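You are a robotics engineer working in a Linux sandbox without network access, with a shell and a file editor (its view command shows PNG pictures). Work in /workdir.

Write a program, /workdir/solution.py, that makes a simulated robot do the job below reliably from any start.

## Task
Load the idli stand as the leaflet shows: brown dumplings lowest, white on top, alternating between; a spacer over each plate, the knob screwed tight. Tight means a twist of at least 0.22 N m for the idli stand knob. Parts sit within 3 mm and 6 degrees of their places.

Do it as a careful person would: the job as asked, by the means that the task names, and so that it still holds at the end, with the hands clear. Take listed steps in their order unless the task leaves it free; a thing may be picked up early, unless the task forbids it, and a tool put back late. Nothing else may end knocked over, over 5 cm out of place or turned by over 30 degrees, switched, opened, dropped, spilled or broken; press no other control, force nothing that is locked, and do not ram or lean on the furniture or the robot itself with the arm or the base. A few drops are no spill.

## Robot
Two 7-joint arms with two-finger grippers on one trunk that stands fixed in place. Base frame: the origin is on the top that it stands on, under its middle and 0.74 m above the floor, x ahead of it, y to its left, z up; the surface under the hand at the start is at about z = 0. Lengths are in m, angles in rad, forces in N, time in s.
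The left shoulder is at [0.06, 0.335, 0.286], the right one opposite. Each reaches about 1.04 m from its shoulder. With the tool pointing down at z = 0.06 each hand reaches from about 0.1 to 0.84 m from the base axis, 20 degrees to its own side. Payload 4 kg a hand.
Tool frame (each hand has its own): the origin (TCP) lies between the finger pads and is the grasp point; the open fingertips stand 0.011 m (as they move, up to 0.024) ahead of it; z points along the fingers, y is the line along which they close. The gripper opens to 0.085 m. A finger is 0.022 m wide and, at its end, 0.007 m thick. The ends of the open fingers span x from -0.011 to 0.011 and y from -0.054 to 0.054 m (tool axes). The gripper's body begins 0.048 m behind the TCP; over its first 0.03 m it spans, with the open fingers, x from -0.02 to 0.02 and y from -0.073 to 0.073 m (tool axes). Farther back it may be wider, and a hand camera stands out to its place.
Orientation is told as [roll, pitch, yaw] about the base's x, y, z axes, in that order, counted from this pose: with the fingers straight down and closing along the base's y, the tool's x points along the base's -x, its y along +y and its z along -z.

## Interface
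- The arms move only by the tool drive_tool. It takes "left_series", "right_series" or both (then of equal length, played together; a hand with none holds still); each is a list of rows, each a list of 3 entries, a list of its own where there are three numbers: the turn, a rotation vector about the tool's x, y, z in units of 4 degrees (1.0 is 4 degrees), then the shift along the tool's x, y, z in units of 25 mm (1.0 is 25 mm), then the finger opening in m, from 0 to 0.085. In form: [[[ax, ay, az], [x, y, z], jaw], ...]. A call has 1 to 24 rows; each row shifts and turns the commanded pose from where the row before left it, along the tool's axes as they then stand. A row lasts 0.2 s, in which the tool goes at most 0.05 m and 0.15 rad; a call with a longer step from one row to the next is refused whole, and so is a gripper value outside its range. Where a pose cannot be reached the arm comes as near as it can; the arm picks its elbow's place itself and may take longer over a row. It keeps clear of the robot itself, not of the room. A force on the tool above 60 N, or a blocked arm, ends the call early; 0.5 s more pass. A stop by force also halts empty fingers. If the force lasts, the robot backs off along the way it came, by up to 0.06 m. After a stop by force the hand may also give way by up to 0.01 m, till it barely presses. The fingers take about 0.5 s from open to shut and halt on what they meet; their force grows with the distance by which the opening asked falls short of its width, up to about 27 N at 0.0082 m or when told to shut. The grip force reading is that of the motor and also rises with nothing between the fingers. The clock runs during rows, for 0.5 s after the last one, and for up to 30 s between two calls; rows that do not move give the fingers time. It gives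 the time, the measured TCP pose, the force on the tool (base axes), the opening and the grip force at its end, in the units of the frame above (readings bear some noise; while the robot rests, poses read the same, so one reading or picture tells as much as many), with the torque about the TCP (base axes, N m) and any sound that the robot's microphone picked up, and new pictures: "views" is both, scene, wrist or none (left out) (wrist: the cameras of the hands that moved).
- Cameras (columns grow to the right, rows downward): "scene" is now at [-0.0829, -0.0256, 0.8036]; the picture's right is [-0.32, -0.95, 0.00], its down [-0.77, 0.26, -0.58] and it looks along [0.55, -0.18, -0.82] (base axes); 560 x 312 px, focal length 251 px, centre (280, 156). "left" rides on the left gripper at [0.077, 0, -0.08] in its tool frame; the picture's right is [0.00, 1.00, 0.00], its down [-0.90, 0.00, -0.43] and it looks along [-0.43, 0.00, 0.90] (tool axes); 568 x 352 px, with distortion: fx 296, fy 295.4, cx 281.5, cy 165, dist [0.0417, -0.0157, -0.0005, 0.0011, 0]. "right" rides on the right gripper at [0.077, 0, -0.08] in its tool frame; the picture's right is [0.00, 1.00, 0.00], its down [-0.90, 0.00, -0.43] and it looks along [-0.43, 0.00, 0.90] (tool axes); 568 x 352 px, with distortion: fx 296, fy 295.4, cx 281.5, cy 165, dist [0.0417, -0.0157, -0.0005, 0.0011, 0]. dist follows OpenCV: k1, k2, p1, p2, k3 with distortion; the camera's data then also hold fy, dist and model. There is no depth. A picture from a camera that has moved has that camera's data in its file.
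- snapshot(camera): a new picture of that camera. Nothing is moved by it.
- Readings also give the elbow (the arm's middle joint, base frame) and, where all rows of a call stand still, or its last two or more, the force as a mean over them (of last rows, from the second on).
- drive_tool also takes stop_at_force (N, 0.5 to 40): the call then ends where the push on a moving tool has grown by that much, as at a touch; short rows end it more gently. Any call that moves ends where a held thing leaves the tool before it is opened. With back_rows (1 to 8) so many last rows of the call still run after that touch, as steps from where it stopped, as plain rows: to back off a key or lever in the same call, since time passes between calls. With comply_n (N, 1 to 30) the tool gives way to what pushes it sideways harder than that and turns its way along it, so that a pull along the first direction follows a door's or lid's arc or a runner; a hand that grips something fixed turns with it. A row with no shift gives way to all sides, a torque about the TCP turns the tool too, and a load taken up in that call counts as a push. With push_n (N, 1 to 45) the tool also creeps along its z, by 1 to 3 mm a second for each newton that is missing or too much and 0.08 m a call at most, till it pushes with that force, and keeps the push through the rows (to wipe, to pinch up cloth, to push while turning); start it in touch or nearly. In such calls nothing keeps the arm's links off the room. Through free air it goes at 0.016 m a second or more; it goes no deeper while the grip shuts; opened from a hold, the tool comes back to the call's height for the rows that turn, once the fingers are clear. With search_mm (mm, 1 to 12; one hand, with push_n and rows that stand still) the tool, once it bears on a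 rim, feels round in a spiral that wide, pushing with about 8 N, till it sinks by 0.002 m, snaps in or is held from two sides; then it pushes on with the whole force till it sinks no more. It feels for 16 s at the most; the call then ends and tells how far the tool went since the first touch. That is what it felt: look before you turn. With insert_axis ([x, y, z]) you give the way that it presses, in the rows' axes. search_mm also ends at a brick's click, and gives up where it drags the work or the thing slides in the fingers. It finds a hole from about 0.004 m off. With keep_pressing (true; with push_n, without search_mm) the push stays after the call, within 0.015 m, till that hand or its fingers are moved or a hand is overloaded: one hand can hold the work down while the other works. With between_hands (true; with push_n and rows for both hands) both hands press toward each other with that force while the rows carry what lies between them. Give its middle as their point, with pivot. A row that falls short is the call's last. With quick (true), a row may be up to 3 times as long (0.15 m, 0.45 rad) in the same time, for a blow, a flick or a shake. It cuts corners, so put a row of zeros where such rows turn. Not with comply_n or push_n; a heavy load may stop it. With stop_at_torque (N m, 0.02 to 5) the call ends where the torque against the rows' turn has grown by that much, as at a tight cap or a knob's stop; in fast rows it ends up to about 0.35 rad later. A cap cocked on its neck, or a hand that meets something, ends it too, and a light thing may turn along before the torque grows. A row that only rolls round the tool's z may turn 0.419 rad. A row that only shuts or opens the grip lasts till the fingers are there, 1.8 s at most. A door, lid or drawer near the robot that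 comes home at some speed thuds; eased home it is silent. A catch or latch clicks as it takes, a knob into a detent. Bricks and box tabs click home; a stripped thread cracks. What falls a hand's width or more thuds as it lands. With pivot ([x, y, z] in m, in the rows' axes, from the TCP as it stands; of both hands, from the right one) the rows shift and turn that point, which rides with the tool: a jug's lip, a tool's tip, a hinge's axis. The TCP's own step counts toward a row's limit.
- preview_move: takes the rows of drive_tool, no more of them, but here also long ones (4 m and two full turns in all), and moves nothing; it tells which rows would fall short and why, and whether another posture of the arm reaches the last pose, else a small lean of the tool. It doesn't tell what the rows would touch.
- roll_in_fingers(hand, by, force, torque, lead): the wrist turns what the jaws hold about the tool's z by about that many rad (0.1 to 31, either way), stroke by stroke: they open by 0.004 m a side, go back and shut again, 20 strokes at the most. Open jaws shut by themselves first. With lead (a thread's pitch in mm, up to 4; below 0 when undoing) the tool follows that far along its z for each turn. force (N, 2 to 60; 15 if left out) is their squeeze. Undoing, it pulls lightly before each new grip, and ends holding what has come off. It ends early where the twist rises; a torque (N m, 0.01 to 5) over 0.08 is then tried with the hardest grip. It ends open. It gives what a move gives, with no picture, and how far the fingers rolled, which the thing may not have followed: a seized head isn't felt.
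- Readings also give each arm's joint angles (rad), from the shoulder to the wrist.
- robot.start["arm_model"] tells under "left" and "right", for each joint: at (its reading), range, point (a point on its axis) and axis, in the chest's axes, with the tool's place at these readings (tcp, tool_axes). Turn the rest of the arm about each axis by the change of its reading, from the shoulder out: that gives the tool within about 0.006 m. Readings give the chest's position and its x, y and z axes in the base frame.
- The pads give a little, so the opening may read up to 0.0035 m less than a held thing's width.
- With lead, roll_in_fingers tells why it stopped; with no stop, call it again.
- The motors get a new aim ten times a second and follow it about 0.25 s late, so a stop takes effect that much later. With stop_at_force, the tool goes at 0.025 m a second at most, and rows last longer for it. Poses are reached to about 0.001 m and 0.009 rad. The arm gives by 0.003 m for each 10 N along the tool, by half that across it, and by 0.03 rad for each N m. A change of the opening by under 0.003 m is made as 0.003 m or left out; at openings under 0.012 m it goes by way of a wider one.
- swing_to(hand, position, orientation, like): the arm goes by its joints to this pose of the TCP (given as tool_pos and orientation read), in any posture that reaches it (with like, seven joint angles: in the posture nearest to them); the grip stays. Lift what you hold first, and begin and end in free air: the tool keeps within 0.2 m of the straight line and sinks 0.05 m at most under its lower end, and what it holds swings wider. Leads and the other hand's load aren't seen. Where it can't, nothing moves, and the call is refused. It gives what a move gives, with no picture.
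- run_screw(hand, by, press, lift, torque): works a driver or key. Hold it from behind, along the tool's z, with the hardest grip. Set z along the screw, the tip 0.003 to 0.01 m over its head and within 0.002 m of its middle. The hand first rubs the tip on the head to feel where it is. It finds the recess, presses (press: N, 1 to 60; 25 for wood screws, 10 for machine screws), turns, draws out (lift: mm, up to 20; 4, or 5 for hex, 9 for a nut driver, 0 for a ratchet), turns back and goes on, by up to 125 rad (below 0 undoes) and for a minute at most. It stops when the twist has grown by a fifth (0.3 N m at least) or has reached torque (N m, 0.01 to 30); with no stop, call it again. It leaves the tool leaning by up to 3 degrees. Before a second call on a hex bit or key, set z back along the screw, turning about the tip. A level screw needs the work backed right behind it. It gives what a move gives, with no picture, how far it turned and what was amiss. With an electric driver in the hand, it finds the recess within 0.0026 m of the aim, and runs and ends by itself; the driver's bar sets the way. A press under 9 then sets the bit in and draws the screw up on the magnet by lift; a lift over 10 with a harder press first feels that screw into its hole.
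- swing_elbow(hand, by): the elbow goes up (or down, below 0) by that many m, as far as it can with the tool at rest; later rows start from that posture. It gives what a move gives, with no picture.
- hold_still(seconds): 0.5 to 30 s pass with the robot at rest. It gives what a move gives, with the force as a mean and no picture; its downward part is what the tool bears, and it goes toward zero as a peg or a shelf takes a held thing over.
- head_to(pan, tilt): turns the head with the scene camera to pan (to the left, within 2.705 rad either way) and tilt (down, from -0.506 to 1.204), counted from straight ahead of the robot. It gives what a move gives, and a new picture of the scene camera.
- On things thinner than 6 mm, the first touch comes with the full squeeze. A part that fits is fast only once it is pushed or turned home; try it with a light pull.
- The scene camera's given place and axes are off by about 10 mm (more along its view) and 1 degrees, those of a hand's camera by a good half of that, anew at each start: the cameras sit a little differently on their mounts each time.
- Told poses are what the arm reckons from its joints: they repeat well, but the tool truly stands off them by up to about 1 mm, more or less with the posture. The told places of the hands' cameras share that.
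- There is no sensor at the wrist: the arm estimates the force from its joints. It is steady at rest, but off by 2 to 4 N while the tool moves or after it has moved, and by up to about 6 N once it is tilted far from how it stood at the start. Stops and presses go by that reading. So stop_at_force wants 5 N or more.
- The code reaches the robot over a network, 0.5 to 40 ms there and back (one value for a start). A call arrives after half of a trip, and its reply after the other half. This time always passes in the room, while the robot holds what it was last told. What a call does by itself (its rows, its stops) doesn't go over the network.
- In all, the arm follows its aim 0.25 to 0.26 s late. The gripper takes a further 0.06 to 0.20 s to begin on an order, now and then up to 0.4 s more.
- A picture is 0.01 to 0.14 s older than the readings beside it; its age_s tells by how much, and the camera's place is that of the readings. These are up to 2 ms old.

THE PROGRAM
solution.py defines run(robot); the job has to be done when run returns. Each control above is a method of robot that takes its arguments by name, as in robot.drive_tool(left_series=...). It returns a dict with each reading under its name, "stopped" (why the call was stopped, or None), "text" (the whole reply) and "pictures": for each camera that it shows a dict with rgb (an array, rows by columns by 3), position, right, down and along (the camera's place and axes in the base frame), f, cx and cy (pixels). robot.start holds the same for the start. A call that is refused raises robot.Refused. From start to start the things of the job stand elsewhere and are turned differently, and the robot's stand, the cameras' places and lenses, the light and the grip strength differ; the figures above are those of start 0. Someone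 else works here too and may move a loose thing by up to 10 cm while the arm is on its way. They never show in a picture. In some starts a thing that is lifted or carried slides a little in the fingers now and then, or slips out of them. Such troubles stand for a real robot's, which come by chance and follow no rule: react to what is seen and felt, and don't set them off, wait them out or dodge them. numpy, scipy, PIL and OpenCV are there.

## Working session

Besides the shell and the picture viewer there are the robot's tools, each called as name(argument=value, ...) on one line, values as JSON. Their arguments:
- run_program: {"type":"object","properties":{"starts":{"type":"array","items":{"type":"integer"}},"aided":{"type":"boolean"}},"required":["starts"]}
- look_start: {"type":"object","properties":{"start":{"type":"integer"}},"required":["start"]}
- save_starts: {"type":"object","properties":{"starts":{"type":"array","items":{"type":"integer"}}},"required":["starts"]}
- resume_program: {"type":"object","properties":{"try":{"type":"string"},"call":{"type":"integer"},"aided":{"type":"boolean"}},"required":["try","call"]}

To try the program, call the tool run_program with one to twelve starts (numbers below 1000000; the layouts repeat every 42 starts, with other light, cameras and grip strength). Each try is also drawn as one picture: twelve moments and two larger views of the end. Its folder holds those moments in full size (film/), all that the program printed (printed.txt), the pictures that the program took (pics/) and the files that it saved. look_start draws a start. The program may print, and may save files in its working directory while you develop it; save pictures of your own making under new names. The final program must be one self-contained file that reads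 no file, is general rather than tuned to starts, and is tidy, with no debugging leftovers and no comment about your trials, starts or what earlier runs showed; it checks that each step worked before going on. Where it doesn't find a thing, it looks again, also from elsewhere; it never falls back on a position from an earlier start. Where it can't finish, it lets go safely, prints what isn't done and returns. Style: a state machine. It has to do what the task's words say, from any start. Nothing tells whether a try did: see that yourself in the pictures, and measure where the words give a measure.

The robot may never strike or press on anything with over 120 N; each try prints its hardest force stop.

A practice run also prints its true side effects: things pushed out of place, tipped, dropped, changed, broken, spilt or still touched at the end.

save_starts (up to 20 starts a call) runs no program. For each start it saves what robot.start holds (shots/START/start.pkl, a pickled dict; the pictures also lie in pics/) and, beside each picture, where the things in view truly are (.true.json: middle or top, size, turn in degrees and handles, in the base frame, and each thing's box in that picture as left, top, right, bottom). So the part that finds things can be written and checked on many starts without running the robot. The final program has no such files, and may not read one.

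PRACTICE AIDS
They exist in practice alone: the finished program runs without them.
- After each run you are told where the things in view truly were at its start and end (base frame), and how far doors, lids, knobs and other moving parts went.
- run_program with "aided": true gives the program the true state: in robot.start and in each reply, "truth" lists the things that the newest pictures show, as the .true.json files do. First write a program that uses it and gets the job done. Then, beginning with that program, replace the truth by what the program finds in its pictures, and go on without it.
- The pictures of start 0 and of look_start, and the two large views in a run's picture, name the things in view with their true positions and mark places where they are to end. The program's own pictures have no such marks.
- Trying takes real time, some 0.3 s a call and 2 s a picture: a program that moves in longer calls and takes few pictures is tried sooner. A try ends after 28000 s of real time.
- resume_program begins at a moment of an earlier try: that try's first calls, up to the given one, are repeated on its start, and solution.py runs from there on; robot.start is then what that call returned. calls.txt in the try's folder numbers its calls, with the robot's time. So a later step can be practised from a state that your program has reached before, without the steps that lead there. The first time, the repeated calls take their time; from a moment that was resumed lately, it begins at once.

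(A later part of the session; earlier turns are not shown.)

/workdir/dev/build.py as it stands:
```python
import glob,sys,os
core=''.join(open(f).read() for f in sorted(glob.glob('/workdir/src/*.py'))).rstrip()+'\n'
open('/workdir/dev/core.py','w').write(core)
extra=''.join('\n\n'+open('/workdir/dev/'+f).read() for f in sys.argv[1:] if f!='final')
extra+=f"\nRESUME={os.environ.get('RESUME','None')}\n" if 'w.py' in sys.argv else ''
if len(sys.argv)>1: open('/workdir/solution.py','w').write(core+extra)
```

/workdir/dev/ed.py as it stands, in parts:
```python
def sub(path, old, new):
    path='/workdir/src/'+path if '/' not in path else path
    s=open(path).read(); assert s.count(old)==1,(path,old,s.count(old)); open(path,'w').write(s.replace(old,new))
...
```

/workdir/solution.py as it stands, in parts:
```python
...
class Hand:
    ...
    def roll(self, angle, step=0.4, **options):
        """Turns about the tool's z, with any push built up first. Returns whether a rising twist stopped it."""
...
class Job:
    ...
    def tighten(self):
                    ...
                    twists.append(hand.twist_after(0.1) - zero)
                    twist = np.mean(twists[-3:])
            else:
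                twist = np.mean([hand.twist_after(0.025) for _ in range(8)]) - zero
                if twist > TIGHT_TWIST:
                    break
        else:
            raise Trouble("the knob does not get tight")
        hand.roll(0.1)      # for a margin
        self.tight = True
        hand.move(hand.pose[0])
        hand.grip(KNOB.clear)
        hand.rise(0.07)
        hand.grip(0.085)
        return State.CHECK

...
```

```bash
cd /workdir/src; cat h_world.py
```

```text
# ---------------------------------------------------------------- what stands where

HEADINGS = np.arange(36) * 10 * DEG
TRUNK_FOOT, TRUNK_NECK = (0.0, 0.0, 0.056, 0.05), (0.0, 0.0, 0.046, 0.10)
TRUNK_BRACKET = Patch(np.array([-0.028, 0.0, 0.0]), 0.0, np.array([0.208, 0.064]))
BRACKET_BOTTOM, BRACKET_TOP = 0.08, 0.114
MAST_AT, MAST_SLOPE, MAST_RADIUS = 0.031, -0.258, 0.026     # its middle is at x = MAST_AT + MAST_SLOPE * z
HEAD = (-0.11, 0.0, 0.80, 0.14)
CAMERA = np.array([0.077, 0.0, -0.08])
BETWEEN_FINGERS = turn(1, -21 * DEG) @ UP       # lines of sight in the tool frame
PAST_LOAD = [turn(1, -9 * DEG) @ turn(0, side * 30 * DEG) @ UP for side in (-1, 1)]
PLUMB_WAY = 0.03                                # so much of the way down to a part is always plumb
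TIPPING = (-42 * DEG, 66 * DEG)                 # the widest leans near the table
SUPPLY = {PLATE: 3, SPACER: 3, KNOB: 1, BROWN: 6, WHITE: 6}


def opposite(side):
    return SIDES[1 - SIDES.index(side)]


@dataclass
class Transfer:
    """One way to take a part and put it somewhere else."""
    cost: float
    side: str
    part: Thing
    goal: Thing
    pick_heading: float
    pick_lean: float
    place_lean: float
    pick_joints: np.ndarray
    place_joints: np.ndarray


class World:
    """The program's picture of the table, and the planning that rests on it."""

    def __init__(self, arms):
        self.arms = arms
        self.table = self.leaflet = self.tray = self.stand = None
        self.loose = []         # parts that lie about
        self.stack = []         # parts that are on the stand
        self.parked = {}        # side: joint angles at which that arm waits
        self.fallen = False     # whether a part may have fallen
        self.mirages = []       # what looked like a fallen part, and was none

    def things(self):
        return self.loose + self.stack + ([self.stand] if self.stand else [])

    def mounted(self):
        """The stand and all that is on it, in its place or not."""
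        return [self.stand, *self.stack, *filter(self.on_stand, self.loose)] if self.stand else []

    def top(self):
        """The highest plate on the stand, or the bare stand."""
        return next((part for part in reversed(self.mounted()) if part.kind is PLATE), self.stand)

    def lacking(self, kind):
        return SUPPLY[kind] - sum(part.kind is kind for part in self.loose + self.stack)

    def on_stand(self, part):
        return part.kind is not STAND and part.bottom > 0.015

    def plate_under(self, part):
        """The plate that a small part lies on or over, or None."""
        plates = [plate for plate in [self.top()] + self.loose if plate and plate.kind is PLATE and part.kind.rests]
        return next((plate for plate in plates
                     if gap(part.middle, plate.at) < PLATE.radius - 0.006 and part.middle[2] > plate.at[2]), None)

    def overhung(self, part):
        """Whether a part lies so close to the stand that it could not be lifted past the plates."""
        return (self.top().kind is PLATE and part is not self.stand and not self.on_stand(part)
                and gap(part.middle, self.stand.at) < PLATE.radius + part.kind.radius)

    def ground(self, point):
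        """The height of the table or the tray at a point."""
        return TRAY_FLOOR if point is not None and self.tray and self.tray.inset(point) > 0 else 0.0

    def floor(self, part):
        """The height of what a fallen part would lie on."""
        plate = self.plate_under(part)
        if plate is None:
            return self.ground(part.middle)
        in_well = min(gap(part.middle, well_of(plate, index)) for index in range(4)) < 0.012
        return plate.at[2] + (WELL_FLOOR if in_well else PLATE_FACE)

    def deck(self, part):
        """The height that the fingers stay above beside a part."""
        if part.kind is STAND:
            return max(other.at[2] + other.kind.height for other in self.mounted()) + 0.0015
        plate = self.plate_under(part)
        return (plate.at[2] + PLATE_FACE if plate else part.bottom) + 0.0025

    # ------------------------------------------------------------ keeping up to date

    def discover_stand(self, view):
        """Takes the best sighting of a bare stand, if it is plain enough not to be a half-hidden plate."""
        plates = [part for part in self.loose if part.kind is PLATE]
        sightings = [s for s in spot(view, STAND, lambda _: 0.0) if s.shown > 0.7 and self.table.inset(s.thing.at) > 0
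                     and all(gap(s.thing.at, plate.at) > PLATE.radius for plate in plates)]
        sighting = max(sightings, key=lambda s: s.shown * s.support, default=None)
        self.stand = sighting and sighting.thing
        return sighting

    def follow_stand(self, view, new_plate=None, slack=0.0):
        """Finds the stand, its top plate or one just put on; the stack follows a shift of more than `slack`."""
        top = new_plate or self.top()
        if top is None:
            return self.discover_stand(view)
        sighting = find_near(view, top, STACKED if top.kind is PLATE else STANDING, lambda s: in_place(s, top),
                             [part for part in self.loose if part.kind is PLATE and not self.on_stand(part)])
        if sighting is None:
            return None
        if gap(sighting.thing.at, top.at) >= (slack if view.trusted and sighting.shown > 0.5 else 0.012):
            self.shift_stand(top.at, sighting.thing.at,
                             sighting.thing.yaw - top.yaw if sighting.holes and not new_plate else 0.0)
        return sighting

    def shift_stand(self, old, new, angle=0.0):
        """Takes the stand and all that is on it from one point to another, turning it about that point."""
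        old, new, spin = at_height(old, 0), at_height(new, 0), turn(2, angle)
        for part in self.mounted():
            part.at, part.axes = new + spin @ (part.at - old), spin @ part.axes

    def observe(self, view):
        """Brings everything up to date with a picture taken by an empty hand."""
        x, y = self.leaflet.size / 2 + 0.004
        view.cover(self.leaflet.world([(a, b, z) for a in np.linspace(-x, x, 9) for b, z in (
            (-y, 0), (y, 0), (LEAFLET_LEAN / 2 - y, LEAFLET_HEIGHT / 2), (LEAFLET_LEAN - y, LEAFLET_HEIGHT))]))
        sighting = self.follow_stand(view)
        if self.stand:
            cover_rod(view, self.stand)
            if sighting and self.top().kind is PLATE:
                self.find_fallen(view, self.top())
            for part in self.stack + [self.stand]:
                view.cover(part.place(part.skin(24)))
        missed = [part for part in self.loose if not self.refit(view, part) and plainly_shows(view, part)]
        for kind, count in SUPPLY.items():
            if sum(part.kind is kind for part in self.stack) < count:
                self.loose += [Thing(kind, s.thing.at, s.thing.axes, self.fallen and bool(kind.rests))
                               for s in spot(view, kind, self.ground)
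                               if (kind is PLATE or s.shown > 0.7 and not self.plate_under(s.thing))
                               and self.is_new(view, s.thing)]
        for part in missed:
            part.credit -= 1
            if part.credit < 0 or self.lacking(part.kind) < 0:
                self.loose.remove(part)
        self.find_fallen(view)

    def refit(self, view, part):
        """Corrects a loose part's place by a picture; False if the picture does not bear it out."""
        if self.on_stand(part) or part.upset or not view.shows(view.project(part.middle)):
            return True
        sighting = fit(view, part, reach=0.005 if view.trusted else 0.012)
        if confirmed(sighting):
            part.credit = min(part.credit + 1, 2)
            if view.trusted and sighting.shown > 0.55:
                part.at, part.axes = sighting.thing.at, sighting.thing.axes
        return confirmed(sighting)

    def is_new(self, view, part):
        """Whether a part seen fairly from above is none of the known things, and lies where a part can lie."""
        known = self.loose + [other for other in self.mirages if other.kind is part.kind]
        if self.on_stand(part):
            known += [other for other in self.stack if other.at[2] >= self.top().at[2]]
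        on_rim = part.kind is BROWN and not self.on_stand(part) and -0.009 < self.tray.inset(part.middle) < 0.013
        return (self.table.inset(part.at) > 0 and gap(part.at, TRUNK_FOOT) > TRUNK_FOOT[2] + 0.01 and not on_rim
                and gap(view.origin, part.at) < 1.5 * (view.origin - part.at) @ UP
                and all(gap(part.middle, other.middle) > 0.024 for other in known))

    def find_fallen(self, view, plate=None):
        """Notes missing parts however they lie: on the given plate of the stand, or else round the stand."""
        for kind in SUPPLY:
            if not (self.fallen and kind.rests and self.lacking(kind) > 0):
                continue
            z = plate.at[2] + WELL_FLOOR if plate else 0.0
            wells = [view.project(well_of(plate, index) + kind.waist * UP) for index in range(4 if plate else 0)]
            for pixel in blobs(view, kind, z) + [pixel for pixel in wells if coloured_like(view, kind, pixel, z)]:
                floor = self.floor(resting(kind, view.onto([pixel], z + kind.waist)[0], z))
                guess = resting(kind, view.onto([pixel], floor + kind.waist)[0], floor)
                part = abs(floor - z) < 0.015 and self.is_new(view, guess) and attitude([view], guess)
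                if part and self.is_new(view, part):
                    self.loose.append(Thing(kind, at_height(part.middle, floor), doubt=True))

    # ------------------------------------------------------------ obstacles

    def obstacles(self, other_arm=None, without=()):
        """Everything but the given things; `other_arm` is the (side, joints) of the resting arm."""
        found = Obstacles()
        found.posts += [TRUNK_FOOT, TRUNK_NECK]
        found.balls.append(HEAD)
        found.add_box(TRUNK_BRACKET, BRACKET_TOP, 0.0, bottom=BRACKET_BOTTOM)
        found.add_solid(Patch(np.zeros(3), 0.0, np.zeros(2)), [
            (normal, (MAST_AT, 0, 0)) for normal in ((1, 0, -MAST_SLOPE), (-1, 0, MAST_SLOPE), (0, 1, 0), (0, -1, 0))],
            MAST_RADIUS)
        shoulders = self.table.local([arm.shoulder for arm in self.arms.values()])
        for normal, edge in (((0, 1, 0), self.table.size[1] / 2 - 0.01), ((1, 0, 0), self.table.size[0] / 2 + 0.02),
                             ((-1, 0, 0), self.table.size[0] / 2 + 0.02)):
            wall = np.multiply(normal, max(edge, (shoulders @ normal).max() + 0.11))
            found.add_solid(self.table, [(np.negative(normal), wall)], 0.0)
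        nestling = any(self.leaflet.inset(part.middle) > -0.025 for part in without)    # the fingers have to go close
        found.add_box(self.leaflet, LEAFLET_HEIGHT, -0.003 if nestling else 0.006 if self.stand else 0.025,
                      LEAFLET_LEAN)
        if self.stand is None:
            found.add_box(self.table, ROD_TOP, 0.0)
        if self.tray:
            found.add_box(self.tray, TRAY_FLOOR, 0.0)
            for axis in (0, 1):
                for sign in (-1, 1):
                    size, middle = self.tray.size.copy(), np.zeros(3)
                    size[axis], middle[axis] = 0.008, sign * (size[axis] / 2 - 0.004)
                    found.add_box(Patch(self.tray.world(middle), self.tray.heading, size), TRAY_RIM, 0.0)
        for thing in self.things():
            if thing not in without:
                found.posts += thing.posts()
        if other_arm:
            arm = self.arms[other_arm[0]]
            found.posts += own_column(arm)
            position, axes, elbow, wrist = arm.forward(other_arm[1])
            coarse = np.array([(0.01, 0, z, 0.085) for z in (-0.04, -0.11, -0.18, -0.25)])
            found.balls += list(np.vstack([arm.link_balls(elbow, wrist), carried(coarse, position, axes)])
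                                + [0, 0, 0, 0.02])
        return found

    def around(self, side, without=()):
        """The obstacles for one arm while the other one is parked."""
        other = opposite(side)
        return self.obstacles((other, self.parked[other]), without)

    def choose_parking(self):
        """Folds each arm high over its base, turned as far outward as the walls allow."""
        obstacles = self.obstacles()
        for side, arm in self.arms.items():
            outward = np.sign(arm.shoulder[1]) * np.arange(-0.3, 1.21, 0.1)
            joints = np.array([(pan, lift, 0, 1.55 - lift, 0, 1.6, 0)
                               for pan in outward for lift in (-0.15, 0.05, -0.35)]) * arm.sign
            room = arm_clearance(arm, obstacles, joints, hand_balls(0.085))
            away = joints[:, 0] * arm.sign[0] * np.sign(arm.shoulder[1])
            self.parked[side] = joints[np.argmax(np.minimum(room, 0.08) + 0.02 * away - 0.01 * joints[:, 1])]

    def free_spots(self, part, near, count):
        """Some places with room for this part, the nearest to a point first; for a dumpling, the tray's first."""
        points = level_grid(near, 0.6, 0.025).reshape(-1, 3)
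        radius = part.kind.radius + 0.05
        obstacles = self.obstacles(without=[part])
        obstacles.posts += [post for arm in self.arms.values() for post in own_column(arm)]
        obstacles.posts.append((*self.stand.at[:2], PLATE.radius + 0.06, ROD_TOP))
        rims = points[:, None] + np.vstack([ring(radius - 0.01, 0.012, 16), ring(radius / 2, 0.012, 8)])
        free = obstacles.clearance(np.concatenate([rims, np.full(rims.shape[:2] + (1,), 0.01)], -1)) > 0
        free &= self.table.inset(points) > radius + 0.03
        others = np.array([thing.middle for thing in self.things() if thing is not part])
        on_tray = (self.tray.inset(points) > 0.035) & (part.kind in DUMPLINGS) & (
            np.linalg.norm((points[:, None] - others)[..., :2], axis=-1).min(1) > 0.055)
        points[on_tray, 2] = TRAY_FLOOR
        order = np.argsort(np.linalg.norm(points - at_height(near, 0), axis=1) - on_tray)
        spots = []
        for point in points[order[(free | on_tray)[order]]]:
            if len(spots) < count and all(gap(point, other) > 0.06 for other in spots):
                spots.append(point)
        return spots

    # ------------------------------------------------------------ planning

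    def viewpoints(self, side, point, distance, leans, sight=BETWEEN_FINGERS, balls=None):
        """(cost, joints) of the postures from which a hand's camera has a point on a given line of sight."""
        options, obstacles = [], self.around(side)
        for lean in np.multiply(leans, DEG):
            axes = tool_axes(HEADINGS, lean)
            positions = point - axes @ (CAMERA + distance * sight)
            rated = postures(self.arms[side], obstacles, positions[:, None], axes,
                             hand_balls(0.085) if balls is None else balls, room=0.025)
            slant = np.arccos(np.clip(-UP @ axes[0] @ sight, -1, 1))
            options += [(cost + 2 * slant, joints) for cost, joints
                        in zip(rated.cost.ravel(), rated.joints.reshape(-1, 7)) if np.isfinite(cost)]
        return options

    def in_sight(self, side, joints, part):
        """Whether nothing stands between a part and a hand's camera in this posture."""
        position, axes = self.arms[side].forward(joints)[:2]
        line = np.linspace(part.middle, position + axes @ CAMERA, 20)[3:]
        return self.obstacles(without=[part]).clearance(np.c_[line, np.full(len(line), 0.008)]) > 0

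    def hover(self, part):
        """From the grip on a part to where the hand stands first: above it, and clear of the trunk's bracket."""
        if self.on_stand(part):
            return max(ROD_TOP + 0.025 - part.at[2], 0.07) * UP
        return 0.09 * UP + 0.05 * flat(bearing((0, 0), part.at)) * (TRUNK_BRACKET.inset(part.at) > -0.045)

    def grip(self, part, heading, lean):
        """Where the TCP goes to hold a part: a toppled one by its middle, and clear of what it lies on."""
        kind = part.kind
        if part.upset:
            point = part.middle - tool_axes(heading, lean)[..., 2] * (fingertip(kind.width) - 0.3 * kind.radius)
        else:
            point = part.at + grip_offset(kind, heading, lean)
        point[..., 2] = np.maximum(point[..., 2], self.deck(part) + finger_drop(kind, lean))
        return point

    def approaches(self, side, part, lean, headings, obstacles):
        """Rates the ways down to the grip on a part."""
        rises = np.vstack([np.zeros(3), np.linspace(PLUMB_WAY * UP, self.hover(part), 4)])
        return postures(self.arms[side], obstacles, self.grip(part, headings, lean)[:, None] + rises,
                        tool_axes(headings, lean), hand_balls(part.kind.clear))

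    def keyed(self, goal):
        """Whether it matters how the part is turned at this goal."""
        return goal.kind is PLATE and self.on_stand(goal) and goal.at[2] > COLLAR_TOP + TIER / 2

    def has_room_at(self, point):
        """Whether the stand, as far as it is loaded, could be put at this point."""
        radius = PLATE.radius if self.stack else STAND.radius
        return (self.tray.inset(point) < -STAND.radius - 0.006 and self.leaflet.inset(point) < -PLATE.radius
                and self.table.inset(point) > PLATE.radius
                and all(gap(point, part.middle) > radius + part.kind.radius + 0.004 for part in self.loose))

    def stand_can_go(self, shift):
        """Whether there is room for the stand after this shift, and on its way there."""
        length = np.linalg.norm(shift)
        return all(self.has_room_at(self.stand.at + shift * way / length)
                   for way in [*np.arange(0.05, length, 0.02), length])

    def within_reach(self, goal):
        """Whether a hand could get at a goal on the stand, were the stand's load not in its way."""
        return any(self.approaches(side, goal, lean, HEADINGS[::2], self.around(side, self.mounted())).cost.min() < 7
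                   for lean in np.multiply(goal.kind.leans, DEG) for side in SIDES)

    def can_build_at(self, point, ease):
        """Whether a hand could stand plumb over a stand at this point, to screw the knob on."""
        knob = Thing(KNOB, at_height(point, ROD_TOP))
        return any(self.approaches(side, knob, 0.0, HEADINGS[::3], self.around(side, self.mounted())).cost.min() < ease
                   for side in SIDES)

    def stays_in_reach(self, part):
        """Whether a part could still be taken with all plates on the stand."""
        if gap(part.at, self.stand.at) > 0.17:
            return True
        for side in SIDES:
            obstacles = self.around(side, [part])
            obstacles.posts.append((*self.stand.at[:2], PLATE.radius, ROD_TOP - 0.015))
            for lean in np.multiply(part.kind.leans[:1 if part.kind is KNOB else 4], DEG):
                if self.approaches(side, part, lean, HEADINGS, obstacles).cost.min() < 3:
                    return True
        return False

    def transfers(self, part, goal, joints, without=()):
        """The ways to bring a part to a goal, the best first; `joints` is how the arms stand."""
        if self.overhung(part):
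            return []
        options = []
        shift = goal.yaw - part.yaw if self.keyed(goal) else 0.0
        leans = (0,) if part.kind is KNOB and self.on_stand(goal) else part.kind.leans
        for side in SIDES:
            obstacles = self.around(side, [part, *without])
            for rank, lean in enumerate(np.multiply(leans, DEG)):
                if options and 0.25 * rank > min(option.cost for option in options):
                    break
                pick = self.approaches(side, part, lean, HEADINGS, obstacles)
                if not np.isfinite(pick.cost).any():
                    continue
                place = self.approaches(side, goal, lean, HEADINGS + shift, obstacles)
                first, second = pick.joints.reshape(-1, 7), place.joints.reshape(-1, 7)
                total = (0.25 * rank + pick.cost.reshape(-1, 1) + place.cost.reshape(1, -1)
                         + 0.1 * travel_cost(first, joints[side])[:, None]
                         + 0.3 * travel_cost(first[:, None], second[None]))
                total = finite(total)
                steps = np.arange(len(first)) // 2
                if self.keyed(goal):
                    total[(steps[:, None] - steps) % (len(HEADINGS) // 4) != 0] = np.inf
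                if part.kind is STAND:      # it is moved in a straight line, without a turn
                    total[~np.eye(len(total), dtype=bool)] = np.inf
                for i in np.argsort(total.min(1))[:3]:
                    j = total[i].argmin()
                    if np.isfinite(total[i, j]):
                        options.append(Transfer(total[i, j], side, part, goal, HEADINGS[steps[i]],
                                                lean, lean, first[i], second[j]))
        return sorted(options, key=attrgetter("cost"))

    def turnings(self, part, joints):
        """The ways to put a toppled part on a free spot, the best first.

        Where the fingers can shut across its axis, the wrist tips it toward upright on the way.
        """
        if self.overhung(part):
            return []
        options, pointing = [], bearing((0, 0), part.axes[:, 2])
        goals = [Thing(part.kind, point, doubt=True) for point in self.free_spots(part, part.middle, 14)]
        skews = np.array([0, -15, 15, -35, 35, -55, 55, -72, 72, 90]) * DEG
        tips = part.tilt * ((np.abs(skews) < 40 * DEG) | (part.tilt > 150 * DEG))
        for side in SIDES:
            obstacles, picks = self.around(side, [part]), []
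            for way, lean in product((1, -1), np.linspace(*TIPPING, 10)):
                headings = pointing + skews + np.pi * (way < 0)
                rated = self.approaches(side, part, lean, headings, obstacles)
                after = np.clip(lean + way * tips, *TIPPING)
                costs = rated.cost + (4 * np.maximum(part.tilt - np.abs(after - lean) - 10 * DEG, 0)
                                      + 3 * np.sin(part.tilt) * np.abs(skews))[:, None]
                i, flip = np.unravel_index(costs.argmin(), costs.shape)
                if np.isfinite(costs[i, flip]):
                    picks.append((costs[i, flip], headings[i], lean, after[i], rated.joints[i, flip]))
            for (cost, heading, lean, after, first), goal in product(sorted(picks, key=itemgetter(0))[:4], goals):
                rated = self.approaches(side, goal, after, HEADINGS[::2], obstacles)
                total = finite(rated.cost + 0.3 * travel_cost(rated.joints, first))
                if np.isfinite(total.min()):
                    whole = cost + total.min() + 0.1 * travel_cost(first, joints[side])
                    options.append(Transfer(whole, side, part, goal, heading, lean, after,
                                            first, rated.joints.reshape(-1, 7)[total.argmin()]))
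        return sorted(options, key=attrgetter("cost"))


def cover_rod(view, stand):
    view.cover(stand.place(np.vstack([ring(ROD_RADIUS + 0.001, z, 12) for z in (COLLAR_TOP, ROD_TOP)])))


def plainly_shows(view, part):
    """Whether a picture would have to show the part if it were there."""
    shown = view.shows(view.project(part.place(1.15 * part.skin(12)))).mean()
    return (view.scale_at(part.middle) > 650 and (view.origin - part.middle) @ UP > gap(view.origin, part.at)
            and shown > (0.7 if part.kind is PLATE else 0.9))
```

```bash
cd /workdir/dev; cat > e9.py <<'EOF'
from ed import *
sub(J,'''        hand.roll(0.1)      # for a margin
''','''        print(f"The knob bears a twist of {twist:.2f} N m.")
        hand.roll(0.1)      # for a margin
''')
EOF
./py e9.py; ./py build.py final; wc -l ../solution.py; grep -n -i -E "truth|pickle|open\(|imwrite|start [0-9]|trial" ../solution.py; ls ../runs/079_start144 ../runs/079_start144/pics | head -30; cat ../src/b_arm.py ../src/d_view.py ../src/e_room.py
```

```text
2666 ../solution.py
../runs/079_start144:
calls.txt
film
film.png
log.txt
looks.pkl
pics
printed.txt
solution.py

../runs/079_start144/pics:
000_left.json
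000_left.png
000_right.json
000_right.png
000_scene.json
000_scene.png
001_scene.json
001_scene.png
004_scene.json
004_scene.png
005_scene.json
005_scene.png
006_scene.json
006_scene.png
012_right.json
012_right.png
014_right.json
014_right.png
017_right.json

# ---------------------------------------------------------------- arm and hand model

def fingertip(opening):
    """How far the fingertips stand ahead of the TCP at this opening."""
    return np.sqrt(0.057 ** 2 - (opening / 2 - 0.006) ** 2) - 0.033


def hand_balls(opening):
    """The gripper, its camera and the wrist as balls (x, y, z, radius) in the tool frame."""
    tip, half = fingertip(opening), opening / 2
    balls = []
    for s in (-1, 1):
        balls += [(x, s * (half + 0.0035), tip - back, 0.0037)
                  for x in (-0.008, 0, 0.008) for back in (0.003, 0.013, 0.023)]
        balls += [(0, s * (half + 0.011), tip - 0.036, 0.013),
                  (0, s * (half + 0.020), tip - 0.054, 0.016),
                  (0, s * (0.040 + 0.35 * half), -0.050, 0.016),
                  (0, s * 0.053, -0.070, 0.019),
                  (0, s * 0.020, -0.066, 0.022),
                  (0, s * 0.025, -0.090, 0.022),
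                  (0.047, s * 0.026, -0.154, 0.026)]
    balls += [(*point, 0.016) for point in ring(0.023, -0.111, 8)]
    balls += [(0.079, 0, -0.100, 0.021), (0.055, 0, -0.115, 0.015), (0.047, 0, -0.154, 0.026),
              (-0.040, 0, -0.094, 0.019), (-0.040, 0, -0.113, 0.019),
              (0, 0, -0.135, 0.040), (0, 0, -0.170, 0.044), (0, 0, -0.215, 0.048),
              (0, 0, -0.262, 0.055), (0, 0, -0.310, 0.065)]
    return np.array(balls)


def carried(balls, position, axes):
    """Balls given in a frame, for many poses of that frame: (poses, balls, 4)."""
    centres = position[..., None, :] + balls[:, :3] @ np.swapaxes(axes, -1, -2)
    return np.concatenate([centres, np.broadcast_to(balls[:, 3:], centres.shape[:-1] + (1,))], -1)


class Arm:
    """Closed-form kinematics of one arm; the third joint is the free parameter."""

    def __init__(self, start, side):
        model = start["arm_model"][side]
        points = np.array(model["point"] + [model["tcp"]], float)
        axes = np.array(model["axis"], float)
        tool = np.array(model["tool_axes"], float).T
        for i in reversed(range(7)):
            back = rotation(-model["at"][i] * axes[i] / np.linalg.norm(axes[i]))
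            points[i + 1:] = (points[i + 1:] - points[i]) @ back.T + points[i]
            axes[i + 1:] = axes[i + 1:] @ back.T
            tool = back @ tool
        points += start["chest position"]
        self.side = side
        self.sign = np.sign([axes[i, 1 if i % 2 else 2] for i in range(7)])
        self.limits = np.array(model["range"], float)
        self.tool = turn(2, np.arctan2(tool[1, 0], tool[0, 0]))
        self.shoulder = at_height(points[0], points[1, 2])
        self.offsets = points[2, 1] - points[0, 1], points[4, 1] - points[2, 1]
        self.upper, self.fore, self.hand = np.diff(points[[1, 3, 5, 7], 2])

    def forward(self, joints):
        """TCP, tool axes, elbow and wrist for joint angles (..., 7)."""
        c = np.moveaxis(np.asarray(joints) * self.sign, -1, 0)
        axes = turn(2, c[0])
        elbow = self.shoulder + axes[..., 1] * self.offsets[0]
        axes = axes @ turn(1, c[1]) @ turn(2, c[2])
        elbow = elbow + axes[..., 2] * self.upper
        wrist = elbow + axes[..., 1] * self.offsets[1]
        axes = axes @ turn(1, c[3]) @ turn(2, c[4])
        wrist = wrist + axes[..., 2] * self.fore
        axes = axes @ turn(1, c[5]) @ turn(2, c[6]) @ self.tool
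        return wrist + axes[..., 2] * self.hand, axes, elbow, wrist

    def inverse(self, position, axes, twist, flip):
        """Joint angles (nan out of reach) for a pose, a twist of the upper arm and a wrist branch."""
        reach = position - axes[..., 2] * self.hand - self.shoulder
        near, far = self.offsets
        a, b = 2 * self.upper * self.fore, 2 * near * self.fore * np.sin(twist)
        rest = ((reach ** 2).sum(-1) - self.upper ** 2 - self.fore ** 2 - near ** 2 - far ** 2
                - 2 * near * far * np.cos(twist))
        with np.errstate(invalid="ignore"):
            bend = np.arctan2(b, a) + np.arccos(rest / np.hypot(a, b))
            out = self.fore * np.sin(bend)
            aside = out * np.sin(twist) + far * np.cos(twist) + near
            ahead = np.sqrt(reach[..., 0] ** 2 + reach[..., 1] ** 2 - aside ** 2)
        pan = wrap(np.arctan2(reach[..., 1], reach[..., 0]) - np.arctan2(aside, ahead))
        lift = np.arctan2(ahead, reach[..., 2]) - np.arctan2(
            out * np.cos(twist) - far * np.sin(twist), self.upper + self.fore * np.cos(bend))
        forearm = turn(2, pan) @ turn(1, lift) @ turn(2, twist) @ turn(1, bend)
        m = np.swapaxes(forearm, -1, -2) @ axes @ self.tool.T
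        wrist = (np.arctan2(flip * m[..., 1, 2], flip * m[..., 0, 2]),
                 flip * np.arccos(np.clip(m[..., 2, 2], -1, 1)),
                 np.arctan2(flip * m[..., 2, 1], -flip * m[..., 2, 0]))
        return np.stack(np.broadcast_arrays(pan, lift, twist, bend, *wrist), -1) * self.sign

    def slack(self, joints):
        """Distance of the tightest joint from its end."""
        room = np.minimum(joints - self.limits[:, 0], self.limits[:, 1] - joints).min(-1)
        return np.nan_to_num(room, nan=-1.0)

    def link_balls(self, elbow, wrist):
        """The upper arm (first five) and the forearm as balls."""
        share = np.linspace(0.2, 1, 5)[:, None]
        upper = self.shoulder + share * (elbow[..., None, :] - self.shoulder)
        fore = elbow[..., None, :] + share * (wrist - elbow)[..., None, :]
        centres = np.concatenate([upper, fore], -2)
        return np.concatenate([centres, np.full(centres.shape[:-1] + (1,), 0.065)], -1)

    def balls(self, joints, hand):
        position, axes, elbow, wrist = self.forward(joints)
        return np.concatenate([self.link_balls(elbow, wrist), carried(hand, position, axes)], -2)


# ---------------------------------------------------------------- pictures

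class View:
    """One picture with its camera. `mount` corrects the camera's told pose (turn, shift)."""

    def __init__(self, picture, mount=None):
        self.picture = picture
        self.rgb = np.ascontiguousarray(picture["rgb"])
        self.size = np.array(self.rgb.shape[1::-1])
        self.focal = np.array([picture["f"], picture.get("fy") or picture["f"]], float)
        self.centre = np.array([picture["cx"], picture["cy"]], float)
        self.dist = np.zeros(5) if picture.get("dist") is None else np.array(picture["dist"], float)
        self.hidden = np.zeros(self.rgb.shape[:2], np.uint8)
        smooth = cv2.GaussianBlur(self.rgb.astype(np.float32), (0, 0), 0.7)
        self.colour = smooth @ np.array([(1 / 3, 1 / 3, 1 / 3), (1.2, -1.2, 0), (0, 0.8, -0.8)], np.float32).T
        red, green, blue = cv2.split(np.log(smooth + 6))
        self.light = (red + green + blue) / 3
        self.redness = red - green
        self.warmth = red - blue
        self.yellowness = 2 * green - red - blue
        self.trusted = mount is not None
        self.remount(mount if self.trusted else np.zeros(6))

    @cached_property
    def slopes(self):
        """How fast the colour changes to the right and downward, against the brightness there."""
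        colour = cv2.GaussianBlur(self.colour, (0, 0), 0.8)
        return [np.gradient(colour, axis=axis) / (colour[..., :1] + 15) for axis in (1, 0)]

    def remount(self, mount):
        told = np.array([self.picture[key] for key in ("right", "down", "along")], float).T
        self.axes = told @ rotation(mount[:3])
        self.origin = np.array(self.picture["position"], float) + told @ mount[3:]

    def project(self, points):
        """Pixels of points (..., 3); far outside the picture for what the lens cannot see."""
        local = (np.asarray(points, float) - self.origin) @ self.axes
        depth = np.maximum(local[..., 2], 1e-4)
        x, y = local[..., 0] / depth, local[..., 1] / depth
        k1, k2, p1, p2, k3 = self.dist
        r2 = np.minimum(x * x + y * y, 2.0)
        scale = 1 + r2 * (k1 + r2 * (k2 + r2 * k3))
        xc, yc = np.clip(x, -2, 2), np.clip(y, -2, 2)
        u = x * scale + 2 * p1 * xc * yc + p2 * (r2 + 2 * xc * xc)
        v = y * scale + 2 * p2 * xc * yc + p1 * (r2 + 2 * yc * yc)
        return np.clip(np.stack([u, v], -1) * self.focal + self.centre, -3e3, 3e3)

    def rays(self, pixels):
        matrix = np.array([[self.focal[0], 0, self.centre[0]], [0, self.focal[1], self.centre[1]], [0, 0, 1]])
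        ideal = cv2.undistortPoints(np.array(pixels, float).reshape(-1, 1, 2), matrix, self.dist)[:, 0]
        return np.c_[ideal, np.ones(len(ideal))] @ self.axes.T

    def onto(self, pixels, z):
        """Where these pixels' rays meet the level plane at height z."""
        rays = self.rays(pixels)
        return self.origin + rays * ((z - self.origin[2]) / np.minimum(rays[:, 2], -1e-3))[:, None]

    def scale_at(self, point):
        """Pixels per metre at a point."""
        return self.focal[0] / max(float((point - self.origin) @ self.axes[:, 2]), 1e-3)

    def sample(self, image, pixels):
        """Interpolated values of an image of this view at pixels (..., 2)."""
        pixels = np.asarray(pixels, np.float32)
        grid = pixels.reshape(-1, pixels.shape[-2] if pixels.ndim > 1 else 1, 2)
        values = cv2.remap(image, grid, None, cv2.INTER_LINEAR, borderMode=cv2.BORDER_REPLICATE)
        return values.reshape(pixels.shape[:-1] + image.shape[2:])

    def shows(self, pixels):
        """Which pixels are inside the picture and not covered by the robot."""
        inside = ((pixels >= 1) & (pixels <= self.size - 2)).all(-1)
        return inside & (self.sample(self.hidden, pixels) == 0)

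    def cover(self, points):
        """Marks what a convex body with these corners covers."""
        ahead = points[(points - self.origin) @ self.axes[:, 2] > 0.01]
        if len(ahead) > 2:
            cv2.fillConvexPoly(self.hidden, cv2.convexHull(self.project(ahead).round().astype(np.int32)), 255)

    def hide(self, balls):
        """Marks what these balls cover."""
        for ball in balls:
            sight = ball[:3] - self.origin
            distance = np.linalg.norm(sight)
            if distance > 1.2 * ball[3] and sight @ self.axes[:, 2] > 0.2 * distance:
                across = np.linalg.svd(sight[None])[2][1:]
                self.cover(ball[:3] + ring(ball[3], 0, 16)[:, :2] @ across)


# ---------------------------------------------------------------- the room

TABLE_SIZE = np.array([1.35, 0.87])
LEAFLET_WIDTH, LEAFLET_DEPTH, LEAFLET_LEAN, LEAFLET_HEIGHT = 0.42, 0.215, 0.145, 0.266
TRAY_SIZE, TRAY_FLOOR, TRAY_RIM = np.array([0.292, 0.224]), 0.004, 0.013


@dataclass
class Patch:
    """A rectangle lying level: its middle, the heading of its length, its length and width."""
    centre: np.ndarray
    heading: float
    size: np.ndarray

    def local(self, points):
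        return (np.asarray(points) - self.centre) @ turn(2, self.heading)

    def world(self, points):
        return np.asarray(points, float) @ turn(2, self.heading).T + self.centre

    def inset(self, points):
        """How far inside the rectangle the points are; negative outside."""
        return (self.size / 2 - np.abs(self.local(points)[..., :2])).min(-1)


def level_grid(centre, half, step, z=0.0):
    ticks = np.arange(-half, half + step / 2, step)
    x, y = np.meshgrid(centre[0] + ticks, centre[1] + ticks)
    return np.stack([x, y, np.full_like(x, z)], -1)


def vote(views, measure, points):
    """The mean of a per-pixel measure over the views that show each point; 0 where none does."""
    total, weight = np.zeros(points.shape[:-1]), np.zeros(points.shape[:-1])
    for view in views:
        pixels = view.project(points)
        shown = view.shows(pixels)
        total += shown * view.sample(measure(view), pixels)
        weight += shown
    return total / np.maximum(weight, 1)


def best_patch(score, grid, size, headings):
    """The rectangle of this size that collects most of a score given on a level grid."""
    step = grid[0, 1, 0] - grid[0, 0, 0]
    middle = (len(score) - 1) / 2
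    box = tuple(int(n) for n in 2 * np.round(size / step / 2 - 0.5) + 1)
    best = (-np.inf, None)
    for heading in headings:
        spin = cv2.getRotationMatrix2D((middle, middle), heading / DEG, 1)
        turned = cv2.warpAffine(score.astype(np.float32), spin, score.shape)
        _, value, _, cell = cv2.minMaxLoc(cv2.boxFilter(turned, -1, box, borderType=cv2.BORDER_CONSTANT))
        if value > best[0]:
            centre = grid.mean((0, 1)) + turn(2, heading) @ np.r_[(np.array(cell) - middle) * step, 0]
            best = (value, Patch(at_height(centre, 0), heading, size))
    return best


def woodiness(view):
    """From -0.4 on grey things to 1 on the table's top."""
    return np.clip((view.warmth - np.percentile(view.warmth, 12) - 0.26) / 0.15, -0.4, 1).astype(np.float32)


def leafiness(view):
    """From -1 to 1 on the green leaf of the tray."""
    return np.clip((-view.redness - 0.07) / 0.08, -1, 1)


def find_table(views):
    grid = level_grid((0.2, 0), 1.5, 0.01)
    return best_patch(vote(views, woodiness, grid), grid, TABLE_SIZE, np.arange(0, 180, 1.5) * DEG)[1]


def find_leaflet(views, table):
    """The table turned so that its y axis points to the leaflet's side, and the leaflet's footprint."""
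    across = np.linspace(-1, 1, 21) * LEAFLET_WIDTH / 2
    sheet = np.array([(x, LEAFLET_LEAN * s, LEAFLET_HEIGHT * s) for x in across for s in (0.04, 0.12, 0.2, 0.3)])
    before = np.array([(x, -0.012, 0) for x in across])
    beside = np.array([(side * (LEAFLET_WIDTH / 2 + out), LEAFLET_LEAN * s, LEAFLET_HEIGHT * s)
                       for side in (-1, 1) for out in (0.012, 0.03) for s in np.linspace(0, 0.3, 8)])
    points = np.vstack([sheet, before, beside])
    weights = np.r_[np.full(len(sheet), -1.0), np.full(len(before), 2.0), np.full(len(beside), 1.0)]
    feet = np.array([(x, table.size[1] / 2 - LEAFLET_DEPTH + y, 0)
                     for x in np.arange(-0.45, 0.45, 0.01) for y in np.arange(-0.04, 0.041, 0.005)])
    options = []
    for heading in (table.heading, table.heading + np.pi):
        turned = Patch(table.centre, heading, table.size)
        scores = vote(views, woodiness, turned.world(feet[:, None] + points)) @ weights
        options.append((scores.max(), turned, feet[scores.argmax()]))
    _, table, foot = max(options, key=itemgetter(0))
    centre = table.world(foot + [0, LEAFLET_DEPTH / 2, 0])
    return table, Patch(centre, table.heading, np.array([LEAFLET_WIDTH, LEAFLET_DEPTH]))


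def refine_leaflet(views, leaflet):
    """Moves the leaflet's footprint until the sheet's lower edges lie where wood turns to paper."""
    half, foot = LEAFLET_WIDTH / 2, -LEAFLET_DEPTH / 2
    edges = [((x, foot, 0), (0, 1, 0)) for x in np.linspace(-half, half, 20)]
    edges += [((side * half, foot + LEAFLET_LEAN * s, LEAFLET_HEIGHT * s), (-side, 0, 0))
              for side in (-1, 1) for s in np.linspace(0.03, 0.3, 5)]
    points, inward = np.array(edges, float).swapaxes(0, 1)
    shifts = level_grid((0, 0), 0.036, 0.003).reshape(-1, 1, 3)
    best = (6.0, leaflet)
    for heading in leaflet.heading + np.arange(-3, 3.1) * DEG:
        turned = Patch(leaflet.centre, heading, leaflet.size)
        steps = np.zeros((len(shifts), len(points)))
        for view in views:
            paper, wood = (view.project(turned.world(shifts + points + side * inward)) for side in (0.003, -0.003))
            step = view.sample(view.light - view.warmth, paper) - view.sample(view.light - view.warmth, wood)
            steps += np.clip(step, 0, 1.2) * view.shows(paper) * view.shows(wood)
        scores = steps.sum(1)
        if scores.max() > best[0]:
            best = (scores.max(), Patch(turned.world(shifts[scores.argmax(), 0]), heading, leaflet.size))
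    return best[1]


def find_tray(views, around, half, step):
    grid = level_grid(around, half, step, TRAY_FLOOR)
    leaf = best_patch(vote(views, leafiness, grid), grid, TRAY_SIZE - 0.02, np.arange(0, 180, 2) * DEG)[1]
    return Patch(leaf.centre, leaf.heading, TRAY_SIZE)
```

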